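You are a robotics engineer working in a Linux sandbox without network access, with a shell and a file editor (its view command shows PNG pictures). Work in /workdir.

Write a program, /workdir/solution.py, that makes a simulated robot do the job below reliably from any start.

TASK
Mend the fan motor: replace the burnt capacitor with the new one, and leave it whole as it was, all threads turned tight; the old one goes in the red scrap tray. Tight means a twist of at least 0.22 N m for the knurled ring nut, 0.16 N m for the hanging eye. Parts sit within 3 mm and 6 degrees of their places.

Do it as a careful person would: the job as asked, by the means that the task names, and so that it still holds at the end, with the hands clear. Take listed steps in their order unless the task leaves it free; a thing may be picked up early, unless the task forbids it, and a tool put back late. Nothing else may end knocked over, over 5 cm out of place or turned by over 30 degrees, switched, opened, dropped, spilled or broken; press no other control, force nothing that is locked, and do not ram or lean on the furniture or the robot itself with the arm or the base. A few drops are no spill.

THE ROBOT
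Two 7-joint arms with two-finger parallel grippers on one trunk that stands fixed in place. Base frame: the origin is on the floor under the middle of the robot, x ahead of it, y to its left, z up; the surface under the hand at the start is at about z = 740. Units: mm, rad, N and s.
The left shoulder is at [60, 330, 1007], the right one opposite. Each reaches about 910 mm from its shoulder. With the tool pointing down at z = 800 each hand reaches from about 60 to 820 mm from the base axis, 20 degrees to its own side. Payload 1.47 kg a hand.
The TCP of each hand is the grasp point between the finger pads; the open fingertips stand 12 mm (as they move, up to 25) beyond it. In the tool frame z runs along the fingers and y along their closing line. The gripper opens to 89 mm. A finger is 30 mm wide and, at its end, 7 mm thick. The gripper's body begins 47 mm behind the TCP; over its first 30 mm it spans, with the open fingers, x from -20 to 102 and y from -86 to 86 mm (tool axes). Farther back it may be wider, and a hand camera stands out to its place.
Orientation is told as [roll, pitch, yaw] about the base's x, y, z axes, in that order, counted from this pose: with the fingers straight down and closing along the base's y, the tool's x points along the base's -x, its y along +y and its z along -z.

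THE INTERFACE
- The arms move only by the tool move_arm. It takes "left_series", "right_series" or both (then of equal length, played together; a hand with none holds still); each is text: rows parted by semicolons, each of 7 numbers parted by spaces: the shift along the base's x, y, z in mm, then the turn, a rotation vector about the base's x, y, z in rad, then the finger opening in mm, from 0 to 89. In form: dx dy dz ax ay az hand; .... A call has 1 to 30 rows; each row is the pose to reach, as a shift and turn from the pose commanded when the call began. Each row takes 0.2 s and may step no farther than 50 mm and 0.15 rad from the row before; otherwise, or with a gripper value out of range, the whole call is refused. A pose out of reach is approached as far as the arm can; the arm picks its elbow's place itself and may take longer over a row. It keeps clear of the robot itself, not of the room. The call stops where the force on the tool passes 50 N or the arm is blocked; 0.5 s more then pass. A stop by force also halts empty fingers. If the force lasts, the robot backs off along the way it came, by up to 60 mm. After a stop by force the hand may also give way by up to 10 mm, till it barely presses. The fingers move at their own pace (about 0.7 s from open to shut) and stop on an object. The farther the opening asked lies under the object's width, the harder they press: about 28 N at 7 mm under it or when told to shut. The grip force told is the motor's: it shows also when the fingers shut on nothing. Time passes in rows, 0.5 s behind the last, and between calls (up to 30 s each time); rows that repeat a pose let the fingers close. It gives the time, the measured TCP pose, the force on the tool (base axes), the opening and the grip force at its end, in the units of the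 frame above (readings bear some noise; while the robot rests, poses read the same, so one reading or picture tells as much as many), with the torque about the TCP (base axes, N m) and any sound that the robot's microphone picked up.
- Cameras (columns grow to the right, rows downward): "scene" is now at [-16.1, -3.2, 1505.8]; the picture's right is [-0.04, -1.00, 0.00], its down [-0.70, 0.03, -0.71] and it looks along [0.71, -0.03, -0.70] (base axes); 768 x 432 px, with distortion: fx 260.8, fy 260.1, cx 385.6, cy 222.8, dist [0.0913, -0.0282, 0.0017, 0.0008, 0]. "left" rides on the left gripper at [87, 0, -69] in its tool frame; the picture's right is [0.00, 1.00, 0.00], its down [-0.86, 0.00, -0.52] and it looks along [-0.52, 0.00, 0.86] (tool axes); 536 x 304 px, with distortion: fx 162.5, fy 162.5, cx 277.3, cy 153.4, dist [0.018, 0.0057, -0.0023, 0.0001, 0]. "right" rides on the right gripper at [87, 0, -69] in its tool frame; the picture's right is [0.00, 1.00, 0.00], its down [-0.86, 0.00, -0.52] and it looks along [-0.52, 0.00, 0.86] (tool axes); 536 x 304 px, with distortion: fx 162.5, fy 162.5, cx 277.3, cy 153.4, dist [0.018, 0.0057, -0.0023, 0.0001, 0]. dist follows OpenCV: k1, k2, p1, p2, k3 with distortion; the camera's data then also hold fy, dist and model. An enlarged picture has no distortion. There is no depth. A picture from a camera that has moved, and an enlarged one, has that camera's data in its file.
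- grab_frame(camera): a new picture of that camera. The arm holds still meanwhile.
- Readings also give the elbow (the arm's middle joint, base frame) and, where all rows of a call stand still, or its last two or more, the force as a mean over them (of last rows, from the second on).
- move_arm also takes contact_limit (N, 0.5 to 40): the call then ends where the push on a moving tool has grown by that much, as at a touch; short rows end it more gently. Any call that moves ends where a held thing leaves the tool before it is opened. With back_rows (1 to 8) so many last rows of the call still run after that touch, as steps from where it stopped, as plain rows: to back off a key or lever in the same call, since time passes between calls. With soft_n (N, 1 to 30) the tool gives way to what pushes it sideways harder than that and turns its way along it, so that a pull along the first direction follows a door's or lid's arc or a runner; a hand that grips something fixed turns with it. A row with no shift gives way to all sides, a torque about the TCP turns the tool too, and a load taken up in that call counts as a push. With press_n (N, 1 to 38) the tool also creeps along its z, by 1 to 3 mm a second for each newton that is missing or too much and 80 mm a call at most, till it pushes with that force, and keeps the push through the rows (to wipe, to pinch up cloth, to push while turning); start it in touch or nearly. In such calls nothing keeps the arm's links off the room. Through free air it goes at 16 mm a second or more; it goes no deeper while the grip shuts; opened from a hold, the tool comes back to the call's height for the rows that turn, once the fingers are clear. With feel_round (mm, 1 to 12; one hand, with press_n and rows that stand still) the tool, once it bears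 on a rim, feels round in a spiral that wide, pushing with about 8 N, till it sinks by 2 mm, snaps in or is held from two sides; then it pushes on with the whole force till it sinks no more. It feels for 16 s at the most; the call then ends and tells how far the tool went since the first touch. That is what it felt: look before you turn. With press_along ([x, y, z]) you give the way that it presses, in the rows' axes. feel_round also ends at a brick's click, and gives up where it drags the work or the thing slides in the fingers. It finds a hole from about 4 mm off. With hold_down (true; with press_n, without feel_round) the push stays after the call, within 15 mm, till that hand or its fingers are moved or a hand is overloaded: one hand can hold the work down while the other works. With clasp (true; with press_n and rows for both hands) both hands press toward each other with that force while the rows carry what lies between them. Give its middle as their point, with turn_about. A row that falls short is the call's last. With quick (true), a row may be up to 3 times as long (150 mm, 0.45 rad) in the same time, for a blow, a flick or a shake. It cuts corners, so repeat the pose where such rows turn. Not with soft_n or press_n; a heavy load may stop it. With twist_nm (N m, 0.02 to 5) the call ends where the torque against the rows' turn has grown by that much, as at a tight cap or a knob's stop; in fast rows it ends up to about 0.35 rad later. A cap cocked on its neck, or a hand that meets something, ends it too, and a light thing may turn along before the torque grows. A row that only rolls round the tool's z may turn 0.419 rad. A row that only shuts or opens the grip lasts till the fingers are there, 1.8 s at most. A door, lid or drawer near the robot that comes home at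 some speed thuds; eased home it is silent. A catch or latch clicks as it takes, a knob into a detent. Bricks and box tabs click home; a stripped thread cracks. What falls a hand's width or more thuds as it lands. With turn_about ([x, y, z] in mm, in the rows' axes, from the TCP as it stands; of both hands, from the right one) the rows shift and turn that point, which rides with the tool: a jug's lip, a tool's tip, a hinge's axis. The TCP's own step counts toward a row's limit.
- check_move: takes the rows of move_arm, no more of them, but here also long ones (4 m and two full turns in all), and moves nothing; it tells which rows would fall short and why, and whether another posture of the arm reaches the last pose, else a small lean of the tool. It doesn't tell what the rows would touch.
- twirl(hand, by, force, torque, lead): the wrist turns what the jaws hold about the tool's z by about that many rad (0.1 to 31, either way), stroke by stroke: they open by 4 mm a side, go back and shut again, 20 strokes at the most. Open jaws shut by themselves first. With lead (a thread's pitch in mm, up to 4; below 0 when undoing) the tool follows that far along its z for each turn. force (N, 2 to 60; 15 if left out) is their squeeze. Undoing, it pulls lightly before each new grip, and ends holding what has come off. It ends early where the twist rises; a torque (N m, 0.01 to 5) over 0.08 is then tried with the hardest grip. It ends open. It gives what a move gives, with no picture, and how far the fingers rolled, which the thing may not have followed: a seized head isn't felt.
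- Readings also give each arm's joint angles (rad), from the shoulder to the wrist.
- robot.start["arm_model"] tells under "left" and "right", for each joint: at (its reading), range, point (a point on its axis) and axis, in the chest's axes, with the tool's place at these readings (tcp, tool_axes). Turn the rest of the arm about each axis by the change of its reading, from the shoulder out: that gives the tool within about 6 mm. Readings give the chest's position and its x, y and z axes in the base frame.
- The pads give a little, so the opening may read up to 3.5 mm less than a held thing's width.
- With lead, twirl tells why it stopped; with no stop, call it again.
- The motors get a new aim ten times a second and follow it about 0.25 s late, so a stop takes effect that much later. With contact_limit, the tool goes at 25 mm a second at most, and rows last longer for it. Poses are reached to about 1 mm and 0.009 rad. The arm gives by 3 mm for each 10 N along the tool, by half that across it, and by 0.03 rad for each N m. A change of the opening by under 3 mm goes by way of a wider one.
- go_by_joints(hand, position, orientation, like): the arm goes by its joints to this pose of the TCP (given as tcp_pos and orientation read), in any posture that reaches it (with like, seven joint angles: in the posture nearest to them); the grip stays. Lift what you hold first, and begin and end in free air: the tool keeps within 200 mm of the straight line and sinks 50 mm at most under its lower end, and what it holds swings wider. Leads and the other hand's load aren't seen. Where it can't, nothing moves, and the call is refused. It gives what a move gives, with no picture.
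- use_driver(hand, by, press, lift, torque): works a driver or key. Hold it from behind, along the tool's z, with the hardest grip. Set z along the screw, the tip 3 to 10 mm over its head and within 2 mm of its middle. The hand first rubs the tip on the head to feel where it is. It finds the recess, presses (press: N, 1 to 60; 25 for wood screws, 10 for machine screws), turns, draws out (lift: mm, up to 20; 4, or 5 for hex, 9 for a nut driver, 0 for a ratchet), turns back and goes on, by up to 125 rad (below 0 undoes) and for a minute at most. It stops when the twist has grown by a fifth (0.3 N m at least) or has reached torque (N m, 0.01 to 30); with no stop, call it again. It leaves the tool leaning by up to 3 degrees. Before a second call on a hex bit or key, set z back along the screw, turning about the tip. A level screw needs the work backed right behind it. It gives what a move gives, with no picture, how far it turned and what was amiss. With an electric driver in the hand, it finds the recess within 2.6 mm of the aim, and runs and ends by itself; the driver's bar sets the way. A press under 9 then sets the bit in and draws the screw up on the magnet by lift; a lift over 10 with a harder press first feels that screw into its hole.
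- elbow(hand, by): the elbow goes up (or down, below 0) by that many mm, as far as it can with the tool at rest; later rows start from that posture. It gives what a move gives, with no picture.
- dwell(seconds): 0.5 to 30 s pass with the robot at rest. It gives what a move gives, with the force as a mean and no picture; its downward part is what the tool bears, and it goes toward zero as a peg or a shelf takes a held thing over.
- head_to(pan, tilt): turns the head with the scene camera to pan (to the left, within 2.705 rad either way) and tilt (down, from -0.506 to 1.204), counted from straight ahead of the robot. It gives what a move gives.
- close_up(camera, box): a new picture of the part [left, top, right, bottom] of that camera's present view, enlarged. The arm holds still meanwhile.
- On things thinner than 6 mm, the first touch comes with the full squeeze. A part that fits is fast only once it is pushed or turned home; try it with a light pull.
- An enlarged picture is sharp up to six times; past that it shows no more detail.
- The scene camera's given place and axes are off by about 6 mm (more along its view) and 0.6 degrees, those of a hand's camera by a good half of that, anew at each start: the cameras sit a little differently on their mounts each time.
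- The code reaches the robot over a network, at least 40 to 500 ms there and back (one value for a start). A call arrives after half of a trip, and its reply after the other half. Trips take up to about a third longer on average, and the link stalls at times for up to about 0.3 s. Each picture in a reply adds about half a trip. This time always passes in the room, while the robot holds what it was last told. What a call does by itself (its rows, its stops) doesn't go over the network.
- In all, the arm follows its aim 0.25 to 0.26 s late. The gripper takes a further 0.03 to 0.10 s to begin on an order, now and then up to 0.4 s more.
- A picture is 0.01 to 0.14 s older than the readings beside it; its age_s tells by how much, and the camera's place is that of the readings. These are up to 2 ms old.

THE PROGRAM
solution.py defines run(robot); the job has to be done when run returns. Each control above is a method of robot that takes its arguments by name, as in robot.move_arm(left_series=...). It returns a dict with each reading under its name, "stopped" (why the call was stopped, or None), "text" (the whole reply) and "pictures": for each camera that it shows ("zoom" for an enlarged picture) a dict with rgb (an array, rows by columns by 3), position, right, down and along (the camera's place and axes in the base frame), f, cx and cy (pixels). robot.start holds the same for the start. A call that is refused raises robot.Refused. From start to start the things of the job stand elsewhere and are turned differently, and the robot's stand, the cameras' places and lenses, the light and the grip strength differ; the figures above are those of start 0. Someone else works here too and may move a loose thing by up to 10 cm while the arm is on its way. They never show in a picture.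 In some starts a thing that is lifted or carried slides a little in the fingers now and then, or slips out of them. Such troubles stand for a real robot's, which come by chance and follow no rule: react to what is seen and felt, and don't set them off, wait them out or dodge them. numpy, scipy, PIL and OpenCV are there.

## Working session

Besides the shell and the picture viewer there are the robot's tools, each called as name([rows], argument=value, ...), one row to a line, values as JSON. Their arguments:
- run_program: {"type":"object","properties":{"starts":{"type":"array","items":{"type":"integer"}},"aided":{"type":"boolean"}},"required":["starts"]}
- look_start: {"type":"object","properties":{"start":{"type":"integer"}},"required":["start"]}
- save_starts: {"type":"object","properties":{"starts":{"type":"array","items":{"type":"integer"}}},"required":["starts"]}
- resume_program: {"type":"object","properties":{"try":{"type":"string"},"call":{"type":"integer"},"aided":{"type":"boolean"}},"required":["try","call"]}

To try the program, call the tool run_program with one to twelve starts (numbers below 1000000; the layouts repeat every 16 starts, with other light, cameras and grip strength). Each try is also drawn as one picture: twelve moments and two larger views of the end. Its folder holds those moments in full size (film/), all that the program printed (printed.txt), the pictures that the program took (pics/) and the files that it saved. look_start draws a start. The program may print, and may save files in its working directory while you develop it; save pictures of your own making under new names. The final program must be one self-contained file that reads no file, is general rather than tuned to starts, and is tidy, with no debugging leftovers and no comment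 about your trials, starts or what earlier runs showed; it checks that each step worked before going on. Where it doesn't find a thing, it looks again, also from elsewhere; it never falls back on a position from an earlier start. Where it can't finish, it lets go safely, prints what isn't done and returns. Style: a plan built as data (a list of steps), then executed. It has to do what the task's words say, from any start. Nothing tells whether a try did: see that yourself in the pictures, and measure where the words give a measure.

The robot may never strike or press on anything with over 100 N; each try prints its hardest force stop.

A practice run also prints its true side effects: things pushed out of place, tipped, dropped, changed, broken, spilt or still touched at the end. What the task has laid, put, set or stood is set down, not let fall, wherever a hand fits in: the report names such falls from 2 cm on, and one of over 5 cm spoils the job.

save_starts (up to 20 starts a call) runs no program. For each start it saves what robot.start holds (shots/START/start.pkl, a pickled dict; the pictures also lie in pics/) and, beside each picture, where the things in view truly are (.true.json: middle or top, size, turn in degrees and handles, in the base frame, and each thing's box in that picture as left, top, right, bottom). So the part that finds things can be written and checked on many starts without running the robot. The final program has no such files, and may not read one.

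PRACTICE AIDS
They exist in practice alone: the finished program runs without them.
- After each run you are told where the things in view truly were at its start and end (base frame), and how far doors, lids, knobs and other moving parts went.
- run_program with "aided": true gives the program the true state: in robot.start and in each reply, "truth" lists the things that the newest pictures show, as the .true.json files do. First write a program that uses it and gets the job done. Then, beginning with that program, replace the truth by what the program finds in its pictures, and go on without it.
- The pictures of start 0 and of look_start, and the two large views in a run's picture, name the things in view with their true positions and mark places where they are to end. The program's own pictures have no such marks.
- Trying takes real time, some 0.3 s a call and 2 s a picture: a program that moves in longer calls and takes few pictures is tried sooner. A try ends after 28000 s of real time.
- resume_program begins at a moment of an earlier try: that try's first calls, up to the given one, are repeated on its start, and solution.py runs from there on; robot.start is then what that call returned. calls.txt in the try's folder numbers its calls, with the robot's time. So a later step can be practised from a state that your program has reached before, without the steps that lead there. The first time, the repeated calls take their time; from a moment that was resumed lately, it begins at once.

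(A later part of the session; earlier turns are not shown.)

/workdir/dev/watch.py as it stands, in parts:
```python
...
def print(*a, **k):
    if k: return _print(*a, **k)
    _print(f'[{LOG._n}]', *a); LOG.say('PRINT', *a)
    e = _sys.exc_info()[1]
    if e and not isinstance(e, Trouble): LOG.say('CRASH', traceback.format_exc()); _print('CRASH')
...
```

View /workdir/runs/058_start105/film.png

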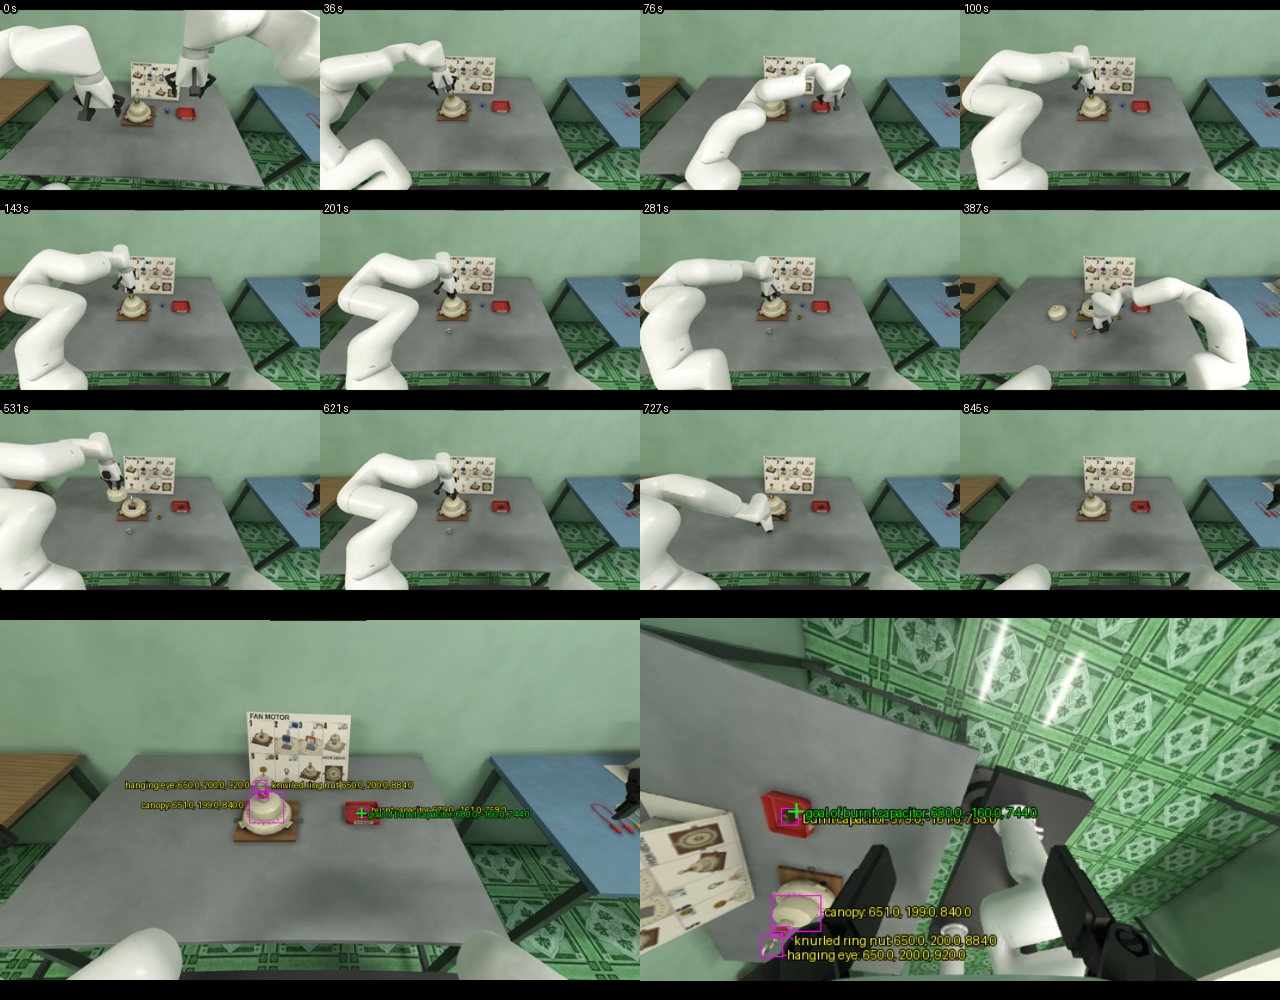

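View /workdir/runs/058_start100/film.png

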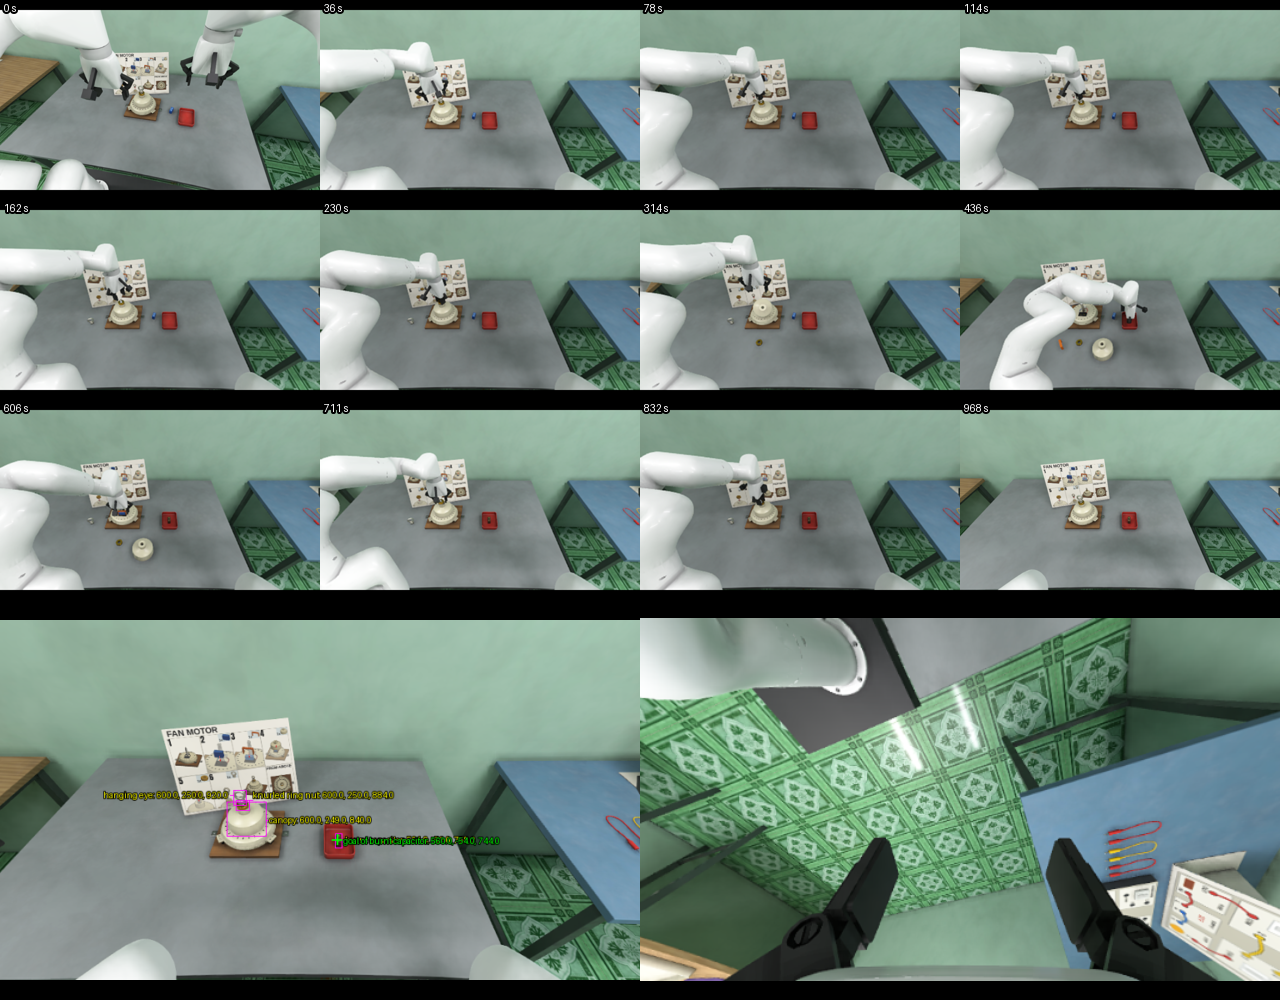

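View /workdir/runs/058_start104/film.png

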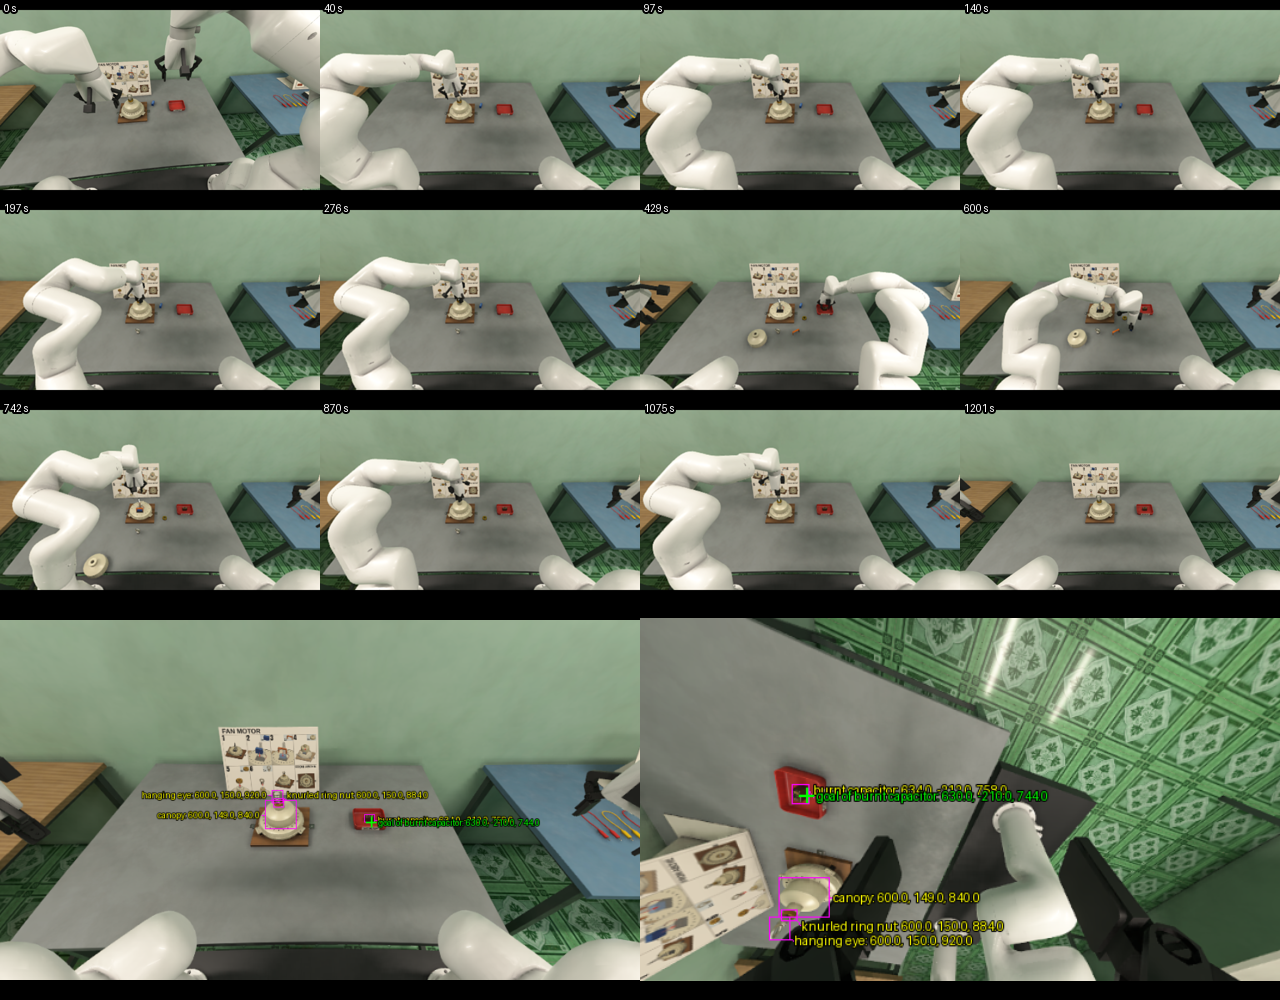

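```bash
cd /workdir && ls runs/058_start105 runs/058_start105/film; ls runs/058_start105/pics | grep png | tr '\n' ' '; grep -n -i "snap\|click" runs/058_start105/calls.txt | head; sed -n 1,5p runs/058_start105/calls.txt | cut -c1-300
```

```text
runs/058_start105:
calls.txt
film
film.png
pics
printed.txt
solution.py

runs/058_start105/film:
00_0s.png
01_36s.png
02_76s.png
03_100s.png
04_143s.png
05_201s.png
06_281s.png
07_387s.png
08_531s.png
09_621s.png
10_727s.png
11_845s.png
000_left.png 000_right.png 000_scene.png 005_zoom.png 006_zoom.png 010_zoom.png 015_zoom.png 018_zoom.png 020_zoom.png 023_zoom.png 025_zoom.png 027_zoom.png 037_zoom.png 039_zoom.png 042_zoom.png 044_zoom.png 047_zoom.png 054_zoom.png 204_zoom.png 206_zoom.png 244_zoom.png 255_zoom.png 261_zoom.png 263_zoom.png 269_zoom.png 271_zoom.png 286_zoom.png 288_zoom.png 310_zoom.png 313_zoom.png 343_zoom.png 345_zoom.png 373_zoom.png 375_zoom.png 468_zoom.png 470_zoom.png 1 3.0 s go_by_joints
2 5.4 s go_by_joints
3 6.5 s head_to
4 6.6 s close_up
5 6.7 s close_up
```

```bash
cd /workdir && sed -n 1230,1707p solution.py
```

```text
def plain_grasps(hand, part, pose):
    """The grasps with which an upright part goes on to the motor, the deeper ones first."""
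    yaws = sorted(np.arange(0, 2 * math.pi - 0.01, part.period), key=lambda yaw: abs(hand.roll_for(pose.spun(yaw))))
    opening = part.opening if hand.side == "left" else min(part.width + 36, 89)
    return [Grasp(hand, tool_pose((part.grip + less) * UP, yaw), part.width, opening)
            for less in ((0, 5) if part.seat[0] else (0,)) for yaw in yaws]


def level_pinches(part, pose):
    """The pinches of a resting part that have a fairly level closing line: the lower finger's aim, the yaw, the width."""
    for (height, line, width), side in itertools.product(part.pinches, (1, -1)):
        x, y, z = side * pose.axes @ line
        if abs(z) < 0.3:
            yield height * UP - abs(z) * width / 2 * pose.axes[2], math.atan2(-x, y), width


def pinch_grasp(hand, part, pose, pinch, lean, tipping=0.0, deepest=6, skew=0.0):
    """The grasp whose pads cover a pinch best, with the fingertips clear of the table before and after the tipping."""
    point, yaw, width = pinch
    axes = pose.axes.T @ tool_pose(point, yaw + skew, lean).axes
    aside, depth = (values.ravel() for values in np.mgrid[-12:13, -3:deepest + 1])
    cover = np.minimum(depth, 15 - np.abs(aside)) - 0.01 * np.abs(aside)
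    for up, corner in itertools.product((pose.axes[2], turn(-tipping * axes[:, 1]) @ pose.axes[2]), (-15, 15)):
        heights = (point + np.outer(corner - aside, axes[:, 0]) + np.outer(depth, axes[:, 2])) @ up
        cover[heights < (part.points @ up).min() + 1.3] = -math.inf
    best = np.argmax(cover)
    tool = Pose(point - axes @ [aside[best], 0, fingertip(width) - depth[best]], axes)
    return Grasp(hand, tool, width, min(width + (22 if hand.side == "left" else 36) + 30 * abs(skew), 89), tipping)


def tipping_grasps(hand, part, pose):
    """The grasps by which a toppled part can be turned upright, or else on to its side."""
    grasps = []
    for pinch in sorted(level_pinches(part, pose), key=lambda pinch: round(abs(pose.axes[:, 2] @ rot_z(pinch[1]) @ Y), 1)):
        x, y, z = pose.axes[:, 2] @ rot_z(pinch[1])
        angle = math.atan2(-x, z) % (2 * math.pi)
        if abs(y) < 0.3 and 0.1 < angle < 3.6:
            tipping = min(angle, 1.7) if angle < 2.7 else math.pi / 2
            grasps.append(pinch_grasp(hand, part, pose, pinch, -min(tipping, 0.6), tipping))
    return grasps


def any_grasps(hands, part, pose):
    """The grasps by which a part can be taken to a better place. A flat part turns to suit fingers that close askew."""
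    floor = (part.points @ pose.axes[2]).min()
    choices = itertools.product((0.0, 0.2, -0.2, 0.4, -0.4, 0.6, -0.6), (0.0, 0.3, -0.3, 0.55, -0.55), (6, 1), hands)
    for lean, skew, deepest, hand in sorted(choices, key=lambda choice: abs(choice[0]) + abs(choice[1])):
        for pinch in level_pinches(part, pose):
            if (pinch[2] < 20 or not skew) and (pinch[0] @ pose.axes[2] > floor + 4 or not lean):
                yield (grasp := pinch_grasp(hand, part, pose, pinch, lean, deepest=deepest, skew=skew))
                if hand.side == "left" and not skew:
                    yield replace(grasp, opening=grasp.width + 9)


def is_overturned(part, pose):
    return part is CANOPY and pose.axes[2, 2] < 0.3


def tilt_of(pose):
    """How far a part is tilted, and toward which of its own sides."""
    x, y, z = pose.axes[2]
    return math.atan2(math.hypot(x, y), z), math.atan2(-y, -x)


def collar_grasp(hand, pose):
    """The grasp from under its bell by which the canopy, lying on its side, is tipped till it sinks on to its rim."""
    tilt, yaw = tilt_of(pose)
    tool = tool_pose(74 * UP, yaw, -1.5) @ upright((3 - fingertip(CANOPY.width)) * UP)
    return Grasp(hand, tool, CANOPY.width, 70, 0.65 - tilt, 45)


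def rim_grasps(hands, pose):
    """The grasps by which the overturned canopy is laid on its side in a better place."""
    tilt, yaw = tilt_of(pose)
    for hand, swing, side in itertools.product(hands, SWINGS if tilt > 2.9 else [0.0], (-58, 58)):
        tool = tool_pose(13 * UP, yaw + swing, 0.4 - math.pi) @ upright([0, side, -fingertip(RIM)])
        yield Grasp(hand, tool, RIM, 36, CANOPY_ON_SIDE - tilt)


class Handler(Finder):
    """Picks parts up and sets them down."""

    def close_on(self, hand, part, width):
        opening = hand.grip
        hand.set_grip(0.0)
        if not width - 4.5 < hand.opening < width + 1.7:
            self.bench.lose(part)
            hand.set_grip(opening)
            raise Trouble(f"the fingers missed the {part.name}")
        hold = hand.pose.inverse() @ self.bench.poses.pop(part)
        hand.load, hand.load_width = part, width
        hand.hold = hold if width == RIM else hold.shifted(-hold.carry(part.middle) * Y)  # the fingers centre it
        hand.snapped = False

    def let_go(self, hand, pose, opening):
        part, hand.load = hand.load, None
        self.bench.poses[part] = pose
        hand.set_grip(opening)

    def pick(self, part, grasp):
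        hand, tool = grasp.hand, self.bench.poses[part] @ grasp.tool
        hand.grip = grasp.opening
        self.come_down(hand, tool @ upright(-grasp.run_in * UP), part)
        if grasp.run_in:
            hand.go(tool, step=3, contact_limit=8)
        self.close_on(hand, part, grasp.width)
        hand.shift(22 * UP, step=8)

    def set_down(self, hand, pose):
        """Lowers the held part till it rests, and lets it go."""
        part, tool = hand.load, pose @ hand.hold.inverse()
        self.travel(hand, tool.shifted(25 * UP))
        if not hand.lower(hand.pos[2] - tool.pos[2] + 12):
            raise Trouble(f"the {part.name} found nothing to rest on")
        error = hand.pos - tool.pos
        self.let_go(hand, pose.shifted(error * [1, 1, 0]), hand.load_width + 12)
        hand.shift(45 * UP, step=15)
        if abs(error[2]) > 5:
            self.confirm(part, hand)

    def useful_grasps(self, part, pose, taker):
        """The grasps that bring a part into the taker's hand as it is needed, or nearer to that."""
        if pose.stands:
            return plain_grasps(taker, part, pose)
        if part is OLD:
            return [pinch_grasp(taker, part, pose, pinch, 0.0) for pinch in level_pinches(part, pose)]
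        return [collar_grasp(taker, pose)] if is_overturned(part, pose) else tipping_grasps(taker, part, pose)

    def choose_grasp(self, part, taker, hands):
        """A grasp for one of the hands, or None; and whether it is the one that the taker needs."""
        pose = self.bench.poses[part]
        useful = self.useful_grasps(part, pose, taker) if taker in hands else []
        others = rim_grasps(hands, pose) if is_overturned(part, pose) else any_grasps(hands, part, pose)
        for grasps, margins in ((useful, (12, 4)), (others, (12, 4, 0))):
            for terrain, grasp in itertools.product((self.bench.terrain(margin, [part]) for margin in margins), grasps):
                if grasp.fits(pose, terrain):
                    return grasp, grasps is useful and not grasp.tipping
        return None, False

    def spot_for(self, hand, taker, tipping):
        """A pose on the table for the held part, from which the taker can go on."""
        part, terrain = hand.load, self.bench.terrain(15)
        axes = turn(tipping * hand.pose.axes[:, 1]) @ hand.pose.axes @ hand.hold.axes
        if axes[2, 2] > 0.99:
            axes = rot_z(Pose(hand.pos, axes).yaw)
        placing = Grasp(hand, hand.hold.inverse(), hand.load_width, hand.load_width + 12)
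        least_roll = 1.0 if tipping > 0.8 else 0.0
        for room, grasps in ((50, self.useful_grasps(part, Pose(hand.pos, axes), taker)), (20, [])):
            spots = [spot for spot in self.bench.spots(part.radius + room)
                     if all(280 < level_distance(spot, arm.shoulder) < 630 for arm in (hand, taker))]
            for spot, swing in itertools.product(sorted(spots, key=lambda spot: level_distance(spot, hand.pos)), SWINGS):
                pose = part.resting(rot_z(swing) @ axes, spot)
                if least_roll <= abs(hand.roll_for(pose @ placing.tool)) < 2.3 and placing.fits(pose.shifted(5 * UP), terrain):
                    if not grasps or any(abs(taker.roll_for(pose @ g.tool)) < 2.2 and g.fits(pose, terrain) for g in grasps):
                        return pose
        raise Trouble(f"there is no room for the {part.name}")

    def park(self, hand, taker, tipping=0.0):
        self.set_down(hand, self.spot_for(hand, taker, tipping))

    def drag(self, part):
        """Draws a part that the fingers cannot get round to a free place, with the fingertips pressed on it."""
        bench, pose = self.bench, self.bench.poses[part]
        top = np.array([*pose.carry(part.pinches[0][0] * UP)[:2], pose.carry(part.points)[:, 2].max()])
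        spots = [bench.poses[TRAY].pos] if bench.in_tray(part) else bench.spots(part.radius + 30)
        way = (min(spots, key=lambda spot: level_distance(spot, top)) - top) * [1, 1, 0]
        bench.lose(part)
        terrain, lengthwise = bench.terrain(4), math.atan2(-pose.axes[0, 2], pose.axes[1, 2])
        yaws = sorted(lengthwise + np.array(SWINGS), key=lambda yaw: abs(math.sin(yaw - lengthwise)))
        for ahead, lean, yaw, hand in itertools.product((0, 8), (0.0, 0.3, -0.3), yaws, self.hands):
            tool = tool_pose(top + ahead * unit(way), yaw, lean) @ upright(-fingertip(0) * UP)
            if all(Grasp(hand, tool, 0, 0).fits(upright(shift), terrain) for shift in (-5 * UP, way)):
                hand.grip = 0.0
                self.travel(hand, tool.shifted(20 * UP))
                hand.lower(20 + top[2] - bench.level)
                hand.stay(6, press_n=6, press_along=[0, 0, -1])
                hand.shift(way, step=4, press_n=6, press_along=[0, 0, -1], soft_n=12)
                bench.lost[part] += (hand.pos - tool.pos) * [1, 1, 0]
                hand.shift(40 * UP, step=15)
                return
        raise Trouble(f"the fingers cannot get at the {part.name}")

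    def fetch(self, part, taker):
        """Gets a part into the taker's hand; if need be it is first turned upright or taken to a better place."""
        bench, hands = self.bench, sorted(self.hands, key=lambda hand: hand is not taker)
        for _ in range(8):
            self.search(part)
            grasp, _ = self.choose_grasp(part, taker, hands)
            self.confirm(part, grasp and grasp.hand, grasp and (bench.poses[part] @ grasp.tool).yaw)
            grasp, needed = self.choose_grasp(part, taker, hands)
            if not grasp:
                self.drag(part)
            elif self.working in (self.left, grasp.hand):
                self.pick(part, grasp)
                if needed:
                    return
                self.park(grasp.hand, taker, grasp.tipping)
        raise Trouble(f"the fingers cannot get at the {part.name}")

    def free_hands(self):
        """Sets down what the hands hold; what is fast on the motor is let go there."""
        for hand in self.hands:
            if part := hand.load:
                if hand.comes_up():
                    self.park(hand, hand)
                else:
                    self.let_go(hand, hand.pose @ hand.hold, hand.load_width + 16)
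                    self.bench.lose(part)


# ---------------------------------------------------------------- the work on the motor

LOOSEN, TIGHTEN = 1, -1


class Job(Handler):
    """The left hand does the work on the motor; the right one helps with what is out of its reach."""
    scrapped = False  # whether the burnt capacitor has been laid in the tray; it may also fall into it

    def way_out(self, part):
        inward = unit((self.left.shoulder - self.bench.motor.pos) * [1, 1, 0])
        return [aside * inward + up * UP for aside, up in part.way_out]

    def grip_on_seat(self, part, direction=LOOSEN):
        """Grips a part on the motor, with room for the wrist to roll in a direction."""
        hand, pose = self.left, self.bench.poses[part]
        tools = [tool_pose(pose.pos + part.grip * UP, pose.yaw + yaw) for yaw in np.arange(0, 2 * math.pi - 0.01, part.period)]
        if part.seat[0]:
            tool = min(tools, key=lambda tool: abs(wrap(tool.yaw - self.bench.motor.yaw)))
        else:
            tools = [tool for tool in tools if direction * hand.roll_for(tool) > -2.2]
            tool = min(tools, key=lambda tool: direction * hand.roll_for(tool))
        hand.grip = part.opening
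        self.come_down(hand, tool, part)
        self.close_on(hand, part, part.width)

    def let_go_on_seat(self, part, height=0.0):
        foot = self.bench.seat(part).pos + height * UP
        self.let_go(self.left, upright(foot, (self.left.pose @ self.left.hold).yaw), part.opening)

    def regrip(self, part, height, direction):
        """Opens, rolls back as far as the wrist allows and grips the threaded part again."""
        hand = self.left
        self.let_go_on_seat(part, height)
        back = -direction * part.period * math.floor((direction * hand.wrist_roll + ROLL_LIMIT + 0.1) / part.period)
        tool = tool_pose(self.bench.poses[part].pos + part.grip * UP, hand.pose.yaw + back)
        hand.roll(back)
        hand.settle(tool, tries=2)
        self.close_on(hand, part, part.width)

    # ------------------------------------------------------------ taking apart

    def unscrew(self, part, height):
        hand = self.left
        for _ in range(16):
            angle = ROLL_LIMIT - hand.wrist_roll
            rise = part.pitch * angle / (2 * math.pi)
            hand.roll(angle, rise, soft_n=2)
            height += rise
            if hand.comes_up():
                return
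            self.regrip(part, height, LOOSEN)
        raise Trouble(f"the {part.name} does not come off its thread")

    def lift_out(self, part):
        hand = self.left
        seated = self.bench.seat(part).pos - hand.pose.axes @ hand.hold.pos
        for offset in self.way_out(part):
            if seated[2] + offset[2] > hand.pos[2] and not hand.go(Pose(seated + offset, hand.pose.axes), step=10):
                hand.stay(4)
                raise Trouble(f"the {part.name} does not come off")

    def take_off(self, part):
        height = self.bench.poses[part].pos[2] - self.bench.seat(part).pos[2]
        self.grip_on_seat(part)
        if part.pitch:
            self.unscrew(part, height)
        else:
            self.left.shift(9 * UP, step=1.5)
        self.lift_out(part)

    def put_aside(self, part):
        """Takes a part off the motor and stands it on the table."""
        bench = self.bench
        self.search(part)
        if bench.on_seat(part):
            self.take_off(part)
        elif bench.poses[part].carry(part.points)[:, 2].min() > bench.level + 5:
            self.fetch(part, self.left)
        else:
            return
        self.park(self.left, self.left)

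    def tray_place(self, hand, hold, axes):
        """A pose in the tray for the burnt capacitor, held in a way, or None; and how far the hand has to lean for it."""
        tray, terrain = self.bench.poses[TRAY], self.bench.terrain(8, [OLD])
        placing = Grasp(hand, hold.inverse(), OLD.width, OLD.width + 12)
        inward = unit((hand.shoulder - tray.pos) * [1, 1, 0])
        square = tray.yaw - Pose(tray.pos, axes @ hold.axes.T).yaw
        for lean, nearer, quarter in itertools.product((0.0, 0.2, 0.4), (0, 12), (0, 2, 1, 3)):
            turned_axes = turn(lean * np.cross(UP, inward)) @ rot_z(square + quarter * math.pi / 2) @ axes
            pose = OLD.resting(turned_axes, tray.pos + TRAY_FLOOR * UP + nearer * inward)
            if placing.fits(pose.shifted(2 * UP), terrain) and abs(hand.roll_for(pose @ placing.tool)) < 2.6:
                return pose, lean
        return None, math.inf

    def scrap(self):
        """Lays the burnt capacitor in the tray and looks that it is there."""
        bench = self.bench
        self.search(TRAY)
        self.search(OLD)
        hand = min(self.hands, key=lambda hand: self.tray_place(hand, tool_pose(OLD.grip * UP, 0).inverse(), np.eye(3))[1])
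        if not bench.in_tray(OLD) or not self.scrapped and self.choose_grasp(OLD, hand, self.hands)[0]:
            if bench.on_seat(OLD):
                self.take_off(OLD)
                if hand is not self.left:
                    self.park(self.left, hand)
            if not hand.load:
                self.fetch(OLD, hand)
            self.confirm(TRAY, hand)
            pose, _ = self.tray_place(hand, hand.hold, hand.pose.axes @ hand.hold.axes)
            if not pose:
                raise Trouble("the scrap tray is out of reach")
            self.set_down(hand, pose)
            self.scrapped = True
        self.confirm(TRAY, self.working)
        self.confirm(OLD, self.working)
        if not bench.in_tray(OLD):
            bench.lose(TRAY)
            raise Trouble("the burnt capacitor is not in the tray")

    # ------------------------------------------------------------ putting together

    def bring_over(self, part):
        """Brings the held part over its seat; gives the tool's pose for the part seated."""
        hand, seat = self.left, self.bench.seat(part)
        spins = sorted(np.arange(0, 2 * math.pi - 0.01, part.period), key=lambda spin: abs(wrap(spin)))
        goals = [seat.spun(spin) @ hand.hold.inverse() for spin in spins]
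        if part.pitch:
            goal = max((goal for goal in goals if hand.roll_for(goal) < 2.1), key=hand.roll_for)
        elif part.seat[0]:
            goal = min(goals, key=lambda goal: abs(wrap(goal.yaw - seat.yaw)))
        else:
            goal = next(goal for goal in goals if -3.0 < hand.roll_for(goal) < 2.5)
        first, *others = [goal.shifted(offset) for offset in self.way_out(part)[::-1]]
        self.travel(hand, first)
        for tool in others:
            hand.go(tool, step=6, contact_limit=5)
        return goal

    def sink_in(self, part, goal):
        """Lowers the held part on to its seat, or to the start of its thread; tells whether it got there."""
        hand, end = self.left, goal.pos[2] + part.thread

        def is_down():
            return hand.snapped or hand.pos[2] < end + 3.5
        hand.settle(goal.shifted(self.way_out(part)[0]), within=0.8)
        if not hand.lower(hand.pos[2] - end - 12):
            hand.settle(goal.shifted((part.thread + 12) * UP), within=0.4, tries=7)
            hand.lower(16)
        for _ in range(4):
            height = hand.pos[2]
            hand.stay(10, press_n=part.push, soft_n=3)
            if is_down():
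                return True
            if hand.pos[2] > height - 3:
                break
        hand.stay(3, press_n=max(part.push, 8), feel_round=5)
        return is_down() or "held from two sides" in (hand.stopped or "")

    def offer(self, part):
        goal = self.bring_over(part)
        if self.left.stopped or not self.sink_in(part, goal):
            self.lift_out(part)
            raise Trouble(f"the {part.name} does not go into its place")

    def push_home(self, part):
        """Lets go and presses on the part; tells whether it is home."""
        if self.left.load:
            self.let_go_on_seat(part)
        return abs(self.touch_top(part, 15, part.push)) < 2.5 and (self.left.snapped or part is CANOPY)

    def run_down(self, part):
        """Turns a part down its thread till the twist rises; tells whether it then stands on its seat."""
        hand = self.left
        for _ in range(3):
            if not hand.load:
                self.grip_on_seat(part, TIGHTEN)
            for _ in range(12):
                hand.roll(-ROLL_LIMIT - hand.wrist_roll, step=0.3, press_n=4, soft_n=2, twist_nm=0.1)
                if hand.stopped:
                    break
                self.regrip(part, 1.5, TIGHTEN)
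            caught = bool(hand.stopped)
            self.let_go_on_seat(part, 1.0)
            if not caught:
                break
            if abs(self.touch_top(part, 22, 4.0)) < 2.5:
                return True
        return False

    def tighten(self, part):
        """Turns a part on in small steps till the twist has twice been well over what is asked, or once far over it."""
        hand, twists = self.left, [0.0, 0.0]
        self.grip_on_seat(part, TIGHTEN)
        for _ in range(24):
            hand.roll(-0.05, rest=3)
            twists = sorted([*twists, hand.twist])[-2:]
            if twists[0] > part.tight + 0.08 or twists[1] > part.tight + 0.2:
                break
        self.let_go_on_seat(part)
        hand.shift(25 * UP, step=10)
        if np.mean(twists) < part.tight + 0.04:
            raise Trouble(f"the {part.name} is not tight")

    def mount(self, part):
        """Puts a part in its place on the motor and makes it fast."""
        self.search(part)
        if not self.bench.on_seat(part):
            self.fetch(part, self.left)
            self.offer(part)
        if not (self.run_down(part) if part.pitch else self.push_home(part)):
            self.bench.lose(part)
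            self.put_aside(part)
            if part is NUT:  # it looks the same from both ends, but takes the thread from one only
                self.bench.poses[part] = self.bench.poses[part] @ part.half_turn(Y)
            raise Trouble(f"the {part.name} did not go home")
        if part.pitch:
            self.tighten(part)


# ---------------------------------------------------------------- the plan

PLAN = [
    ("chart the table", Job.survey),
    ("measure the motor", Job.measure_motor),
    ("note how the hanging eye stands", Job.note_eye),
    ("find the new capacitor", Job.search, NEW),
    ("find the scrap tray", Job.search, TRAY),
    ("unscrew the hanging eye", Job.put_aside, EYE),
    ("unscrew the ring nut", Job.put_aside, NUT),
    ("lift off the canopy", Job.put_aside, CANOPY),
    ("find the socket", Job.see_socket),
    ("pull off the clip", Job.put_aside, CLIP),
    ("lay the burnt capacitor in the scrap tray", Job.scrap),
    ("plug in the new capacitor", Job.mount, NEW),
    ("push on the clip", Job.mount, CLIP),
    ("put on the canopy", Job.mount, CANOPY),
    ("screw on the ring nut and tighten it", Job.mount, NUT),
    ("screw on the hanging eye and tighten it", Job.mount, EYE),
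    ("take the hands clear", Job.rest),
]
ATTEMPTS = 7


def carry_out(job, action, *arguments):
    """Tries a step, each time from the state that the last trouble left; tells whether it is done."""
    for _ in range(ATTEMPTS):
        try:
            job.free_hands()
            action(job, *arguments)
            return True
        except Exception as trouble:  # whatever it is, the hands have to get the chance to let go safely
            print(f"Trouble: {trouble}.")
            if isinstance(trouble, Dropped):
                job.bench.lose(trouble.part, trouble.pose)
    return False


def run(robot):
    job = Job(robot)
    for index, (_, action, *arguments) in enumerate(PLAN):
        if not carry_out(job, action, *arguments):
            carry_out(job, Job.rest)
            print("Not done: " + "; ".join(name for name, *_ in PLAN[index:-1]) + ".")
            return
    print("The fan motor is mended.")
```

```bash
cd /workdir && cat runs/058_start105/pics/343_zoom.json | head -40; python3 - <<'E'
from PIL import Image
im=Image.open('/workdir/runs/058_start105/film/08_531s.png'); print(im.size)
E
sed -n 300,350p runs/058_start105/calls.txt | tr '\n' ';'; ls dev
```

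```text
{"position": [639.6, 341.2, 971.3], "right": [-0.9727, -0.2318, 0.0019], "down": [-0.198, 0.8356, 0.5124], "along": [-0.1203, 0.4981, -0.8587], "f": 371.6, "cx": 276.4, "cy": 171.7, "age_s": 0.036}(640, 400)
300 522.6 s close_up;301 524.3 s move_arm;302 526.5 s move_arm;303 527.3 s move_arm;304 528.3 s move_arm;305 529.5 s move_arm;306 531.5 s move_arm;307 532.4 s move_arm;308 533.4 s move_arm;309 535.4 s move_arm;310 537.9 s move_arm;311 541.7 s move_arm;312 542.5 s move_arm;313 544.7 s move_arm;314 547.3 s move_arm;315 548.8 s move_arm;316 550.0 s move_arm;317 551.1 s move_arm;318 551.9 s move_arm;319 554.3 s move_arm;320 556.1 s move_arm;321 557.1 s move_arm;322 558.4 s move_arm;323 559.6 s move_arm;324 560.6 s move_arm;325 563.0 s move_arm;326 563.1 s close_up;327 566.2 s move_arm;328 566.2 s close_up;329 568.2 s move_arm;330 570.0 s move_arm;331 571.2 s move_arm;332 572.4 s move_arm;333 575.0 s move_arm;334 577.4 s move_arm;335 578.4 s move_arm;336 580.8 s move_arm;337 581.6 s move_arm;338 582.4 s move_arm;339 583.2 s move_arm;340 584.0 s move_arm;341 584.8 s move_arm;342 587.0 s move_arm;343 589.6 s move_arm;344 593.4 s move_arm;345 594.4 s move_arm;346 597.7 s move_arm;347 598.6 s move_arm;348 599.4 s move_arm;349 600.4 s move_arm;350 604.6 s move_arm;aided.py
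all.png
base.py
blend.py
cal.py
cal2.py
cal3.py
canopy.sh
casts.py
chart_test.py
clean_v6.py
clean_v7.py
cmp.py
digest.py
ds.py
e1.py
e10.py
e11.py
e2.py
e3.py
e4.py
e5.py
e6.py
e7.py
e8.py
e9.py
ed.py
fits.py
flip.py
inject.py
inject_canopy.py
joints.py
log.py
m.png
mont.py
motion_old.py
natural.py
negs.py
pics.py
r_a.py
r_b.py
r_c.py
rec.py
refit.py
resume.py
short.py
src_v1
src_v2
src_v3
src_v4
src_v5
src_v6
src_v7
t_aslant.py
t_chart.py
t_col.py
t_col2.py
t_eye.py
t_fit.py
t_halo.py
t_held.py
t_mc.py
t_plan.py
t_shape.py
t_spot.py
watch.py
```

```bash
cd /workdir && python3 - <<'E'
from PIL import Image, ImageDraw
import glob
d='runs/058_start105/pics/'
fs=sorted(glob.glob(d+'*_zoom.png'))[-16:]
W,H=400,227
M=Image.new('RGB',(W*4,H*5))
for i,f in enumerate(fs):
    im=Image.open(f).convert('RGB').resize((W,H)); ImageDraw.Draw(im).text((3,3),f[-12:],fill=(255,255,0)); M.paste(im,(i%4*W,i//4*H))
im=Image.open('runs/058_start105/film/08_531s.png').convert('RGB').crop((200,170,340,250)).resize((W,H),Image.LANCZOS); M.paste(im,(0,4*H))
M.save('dev/check105.png')
E
```

```text
(no output)
```

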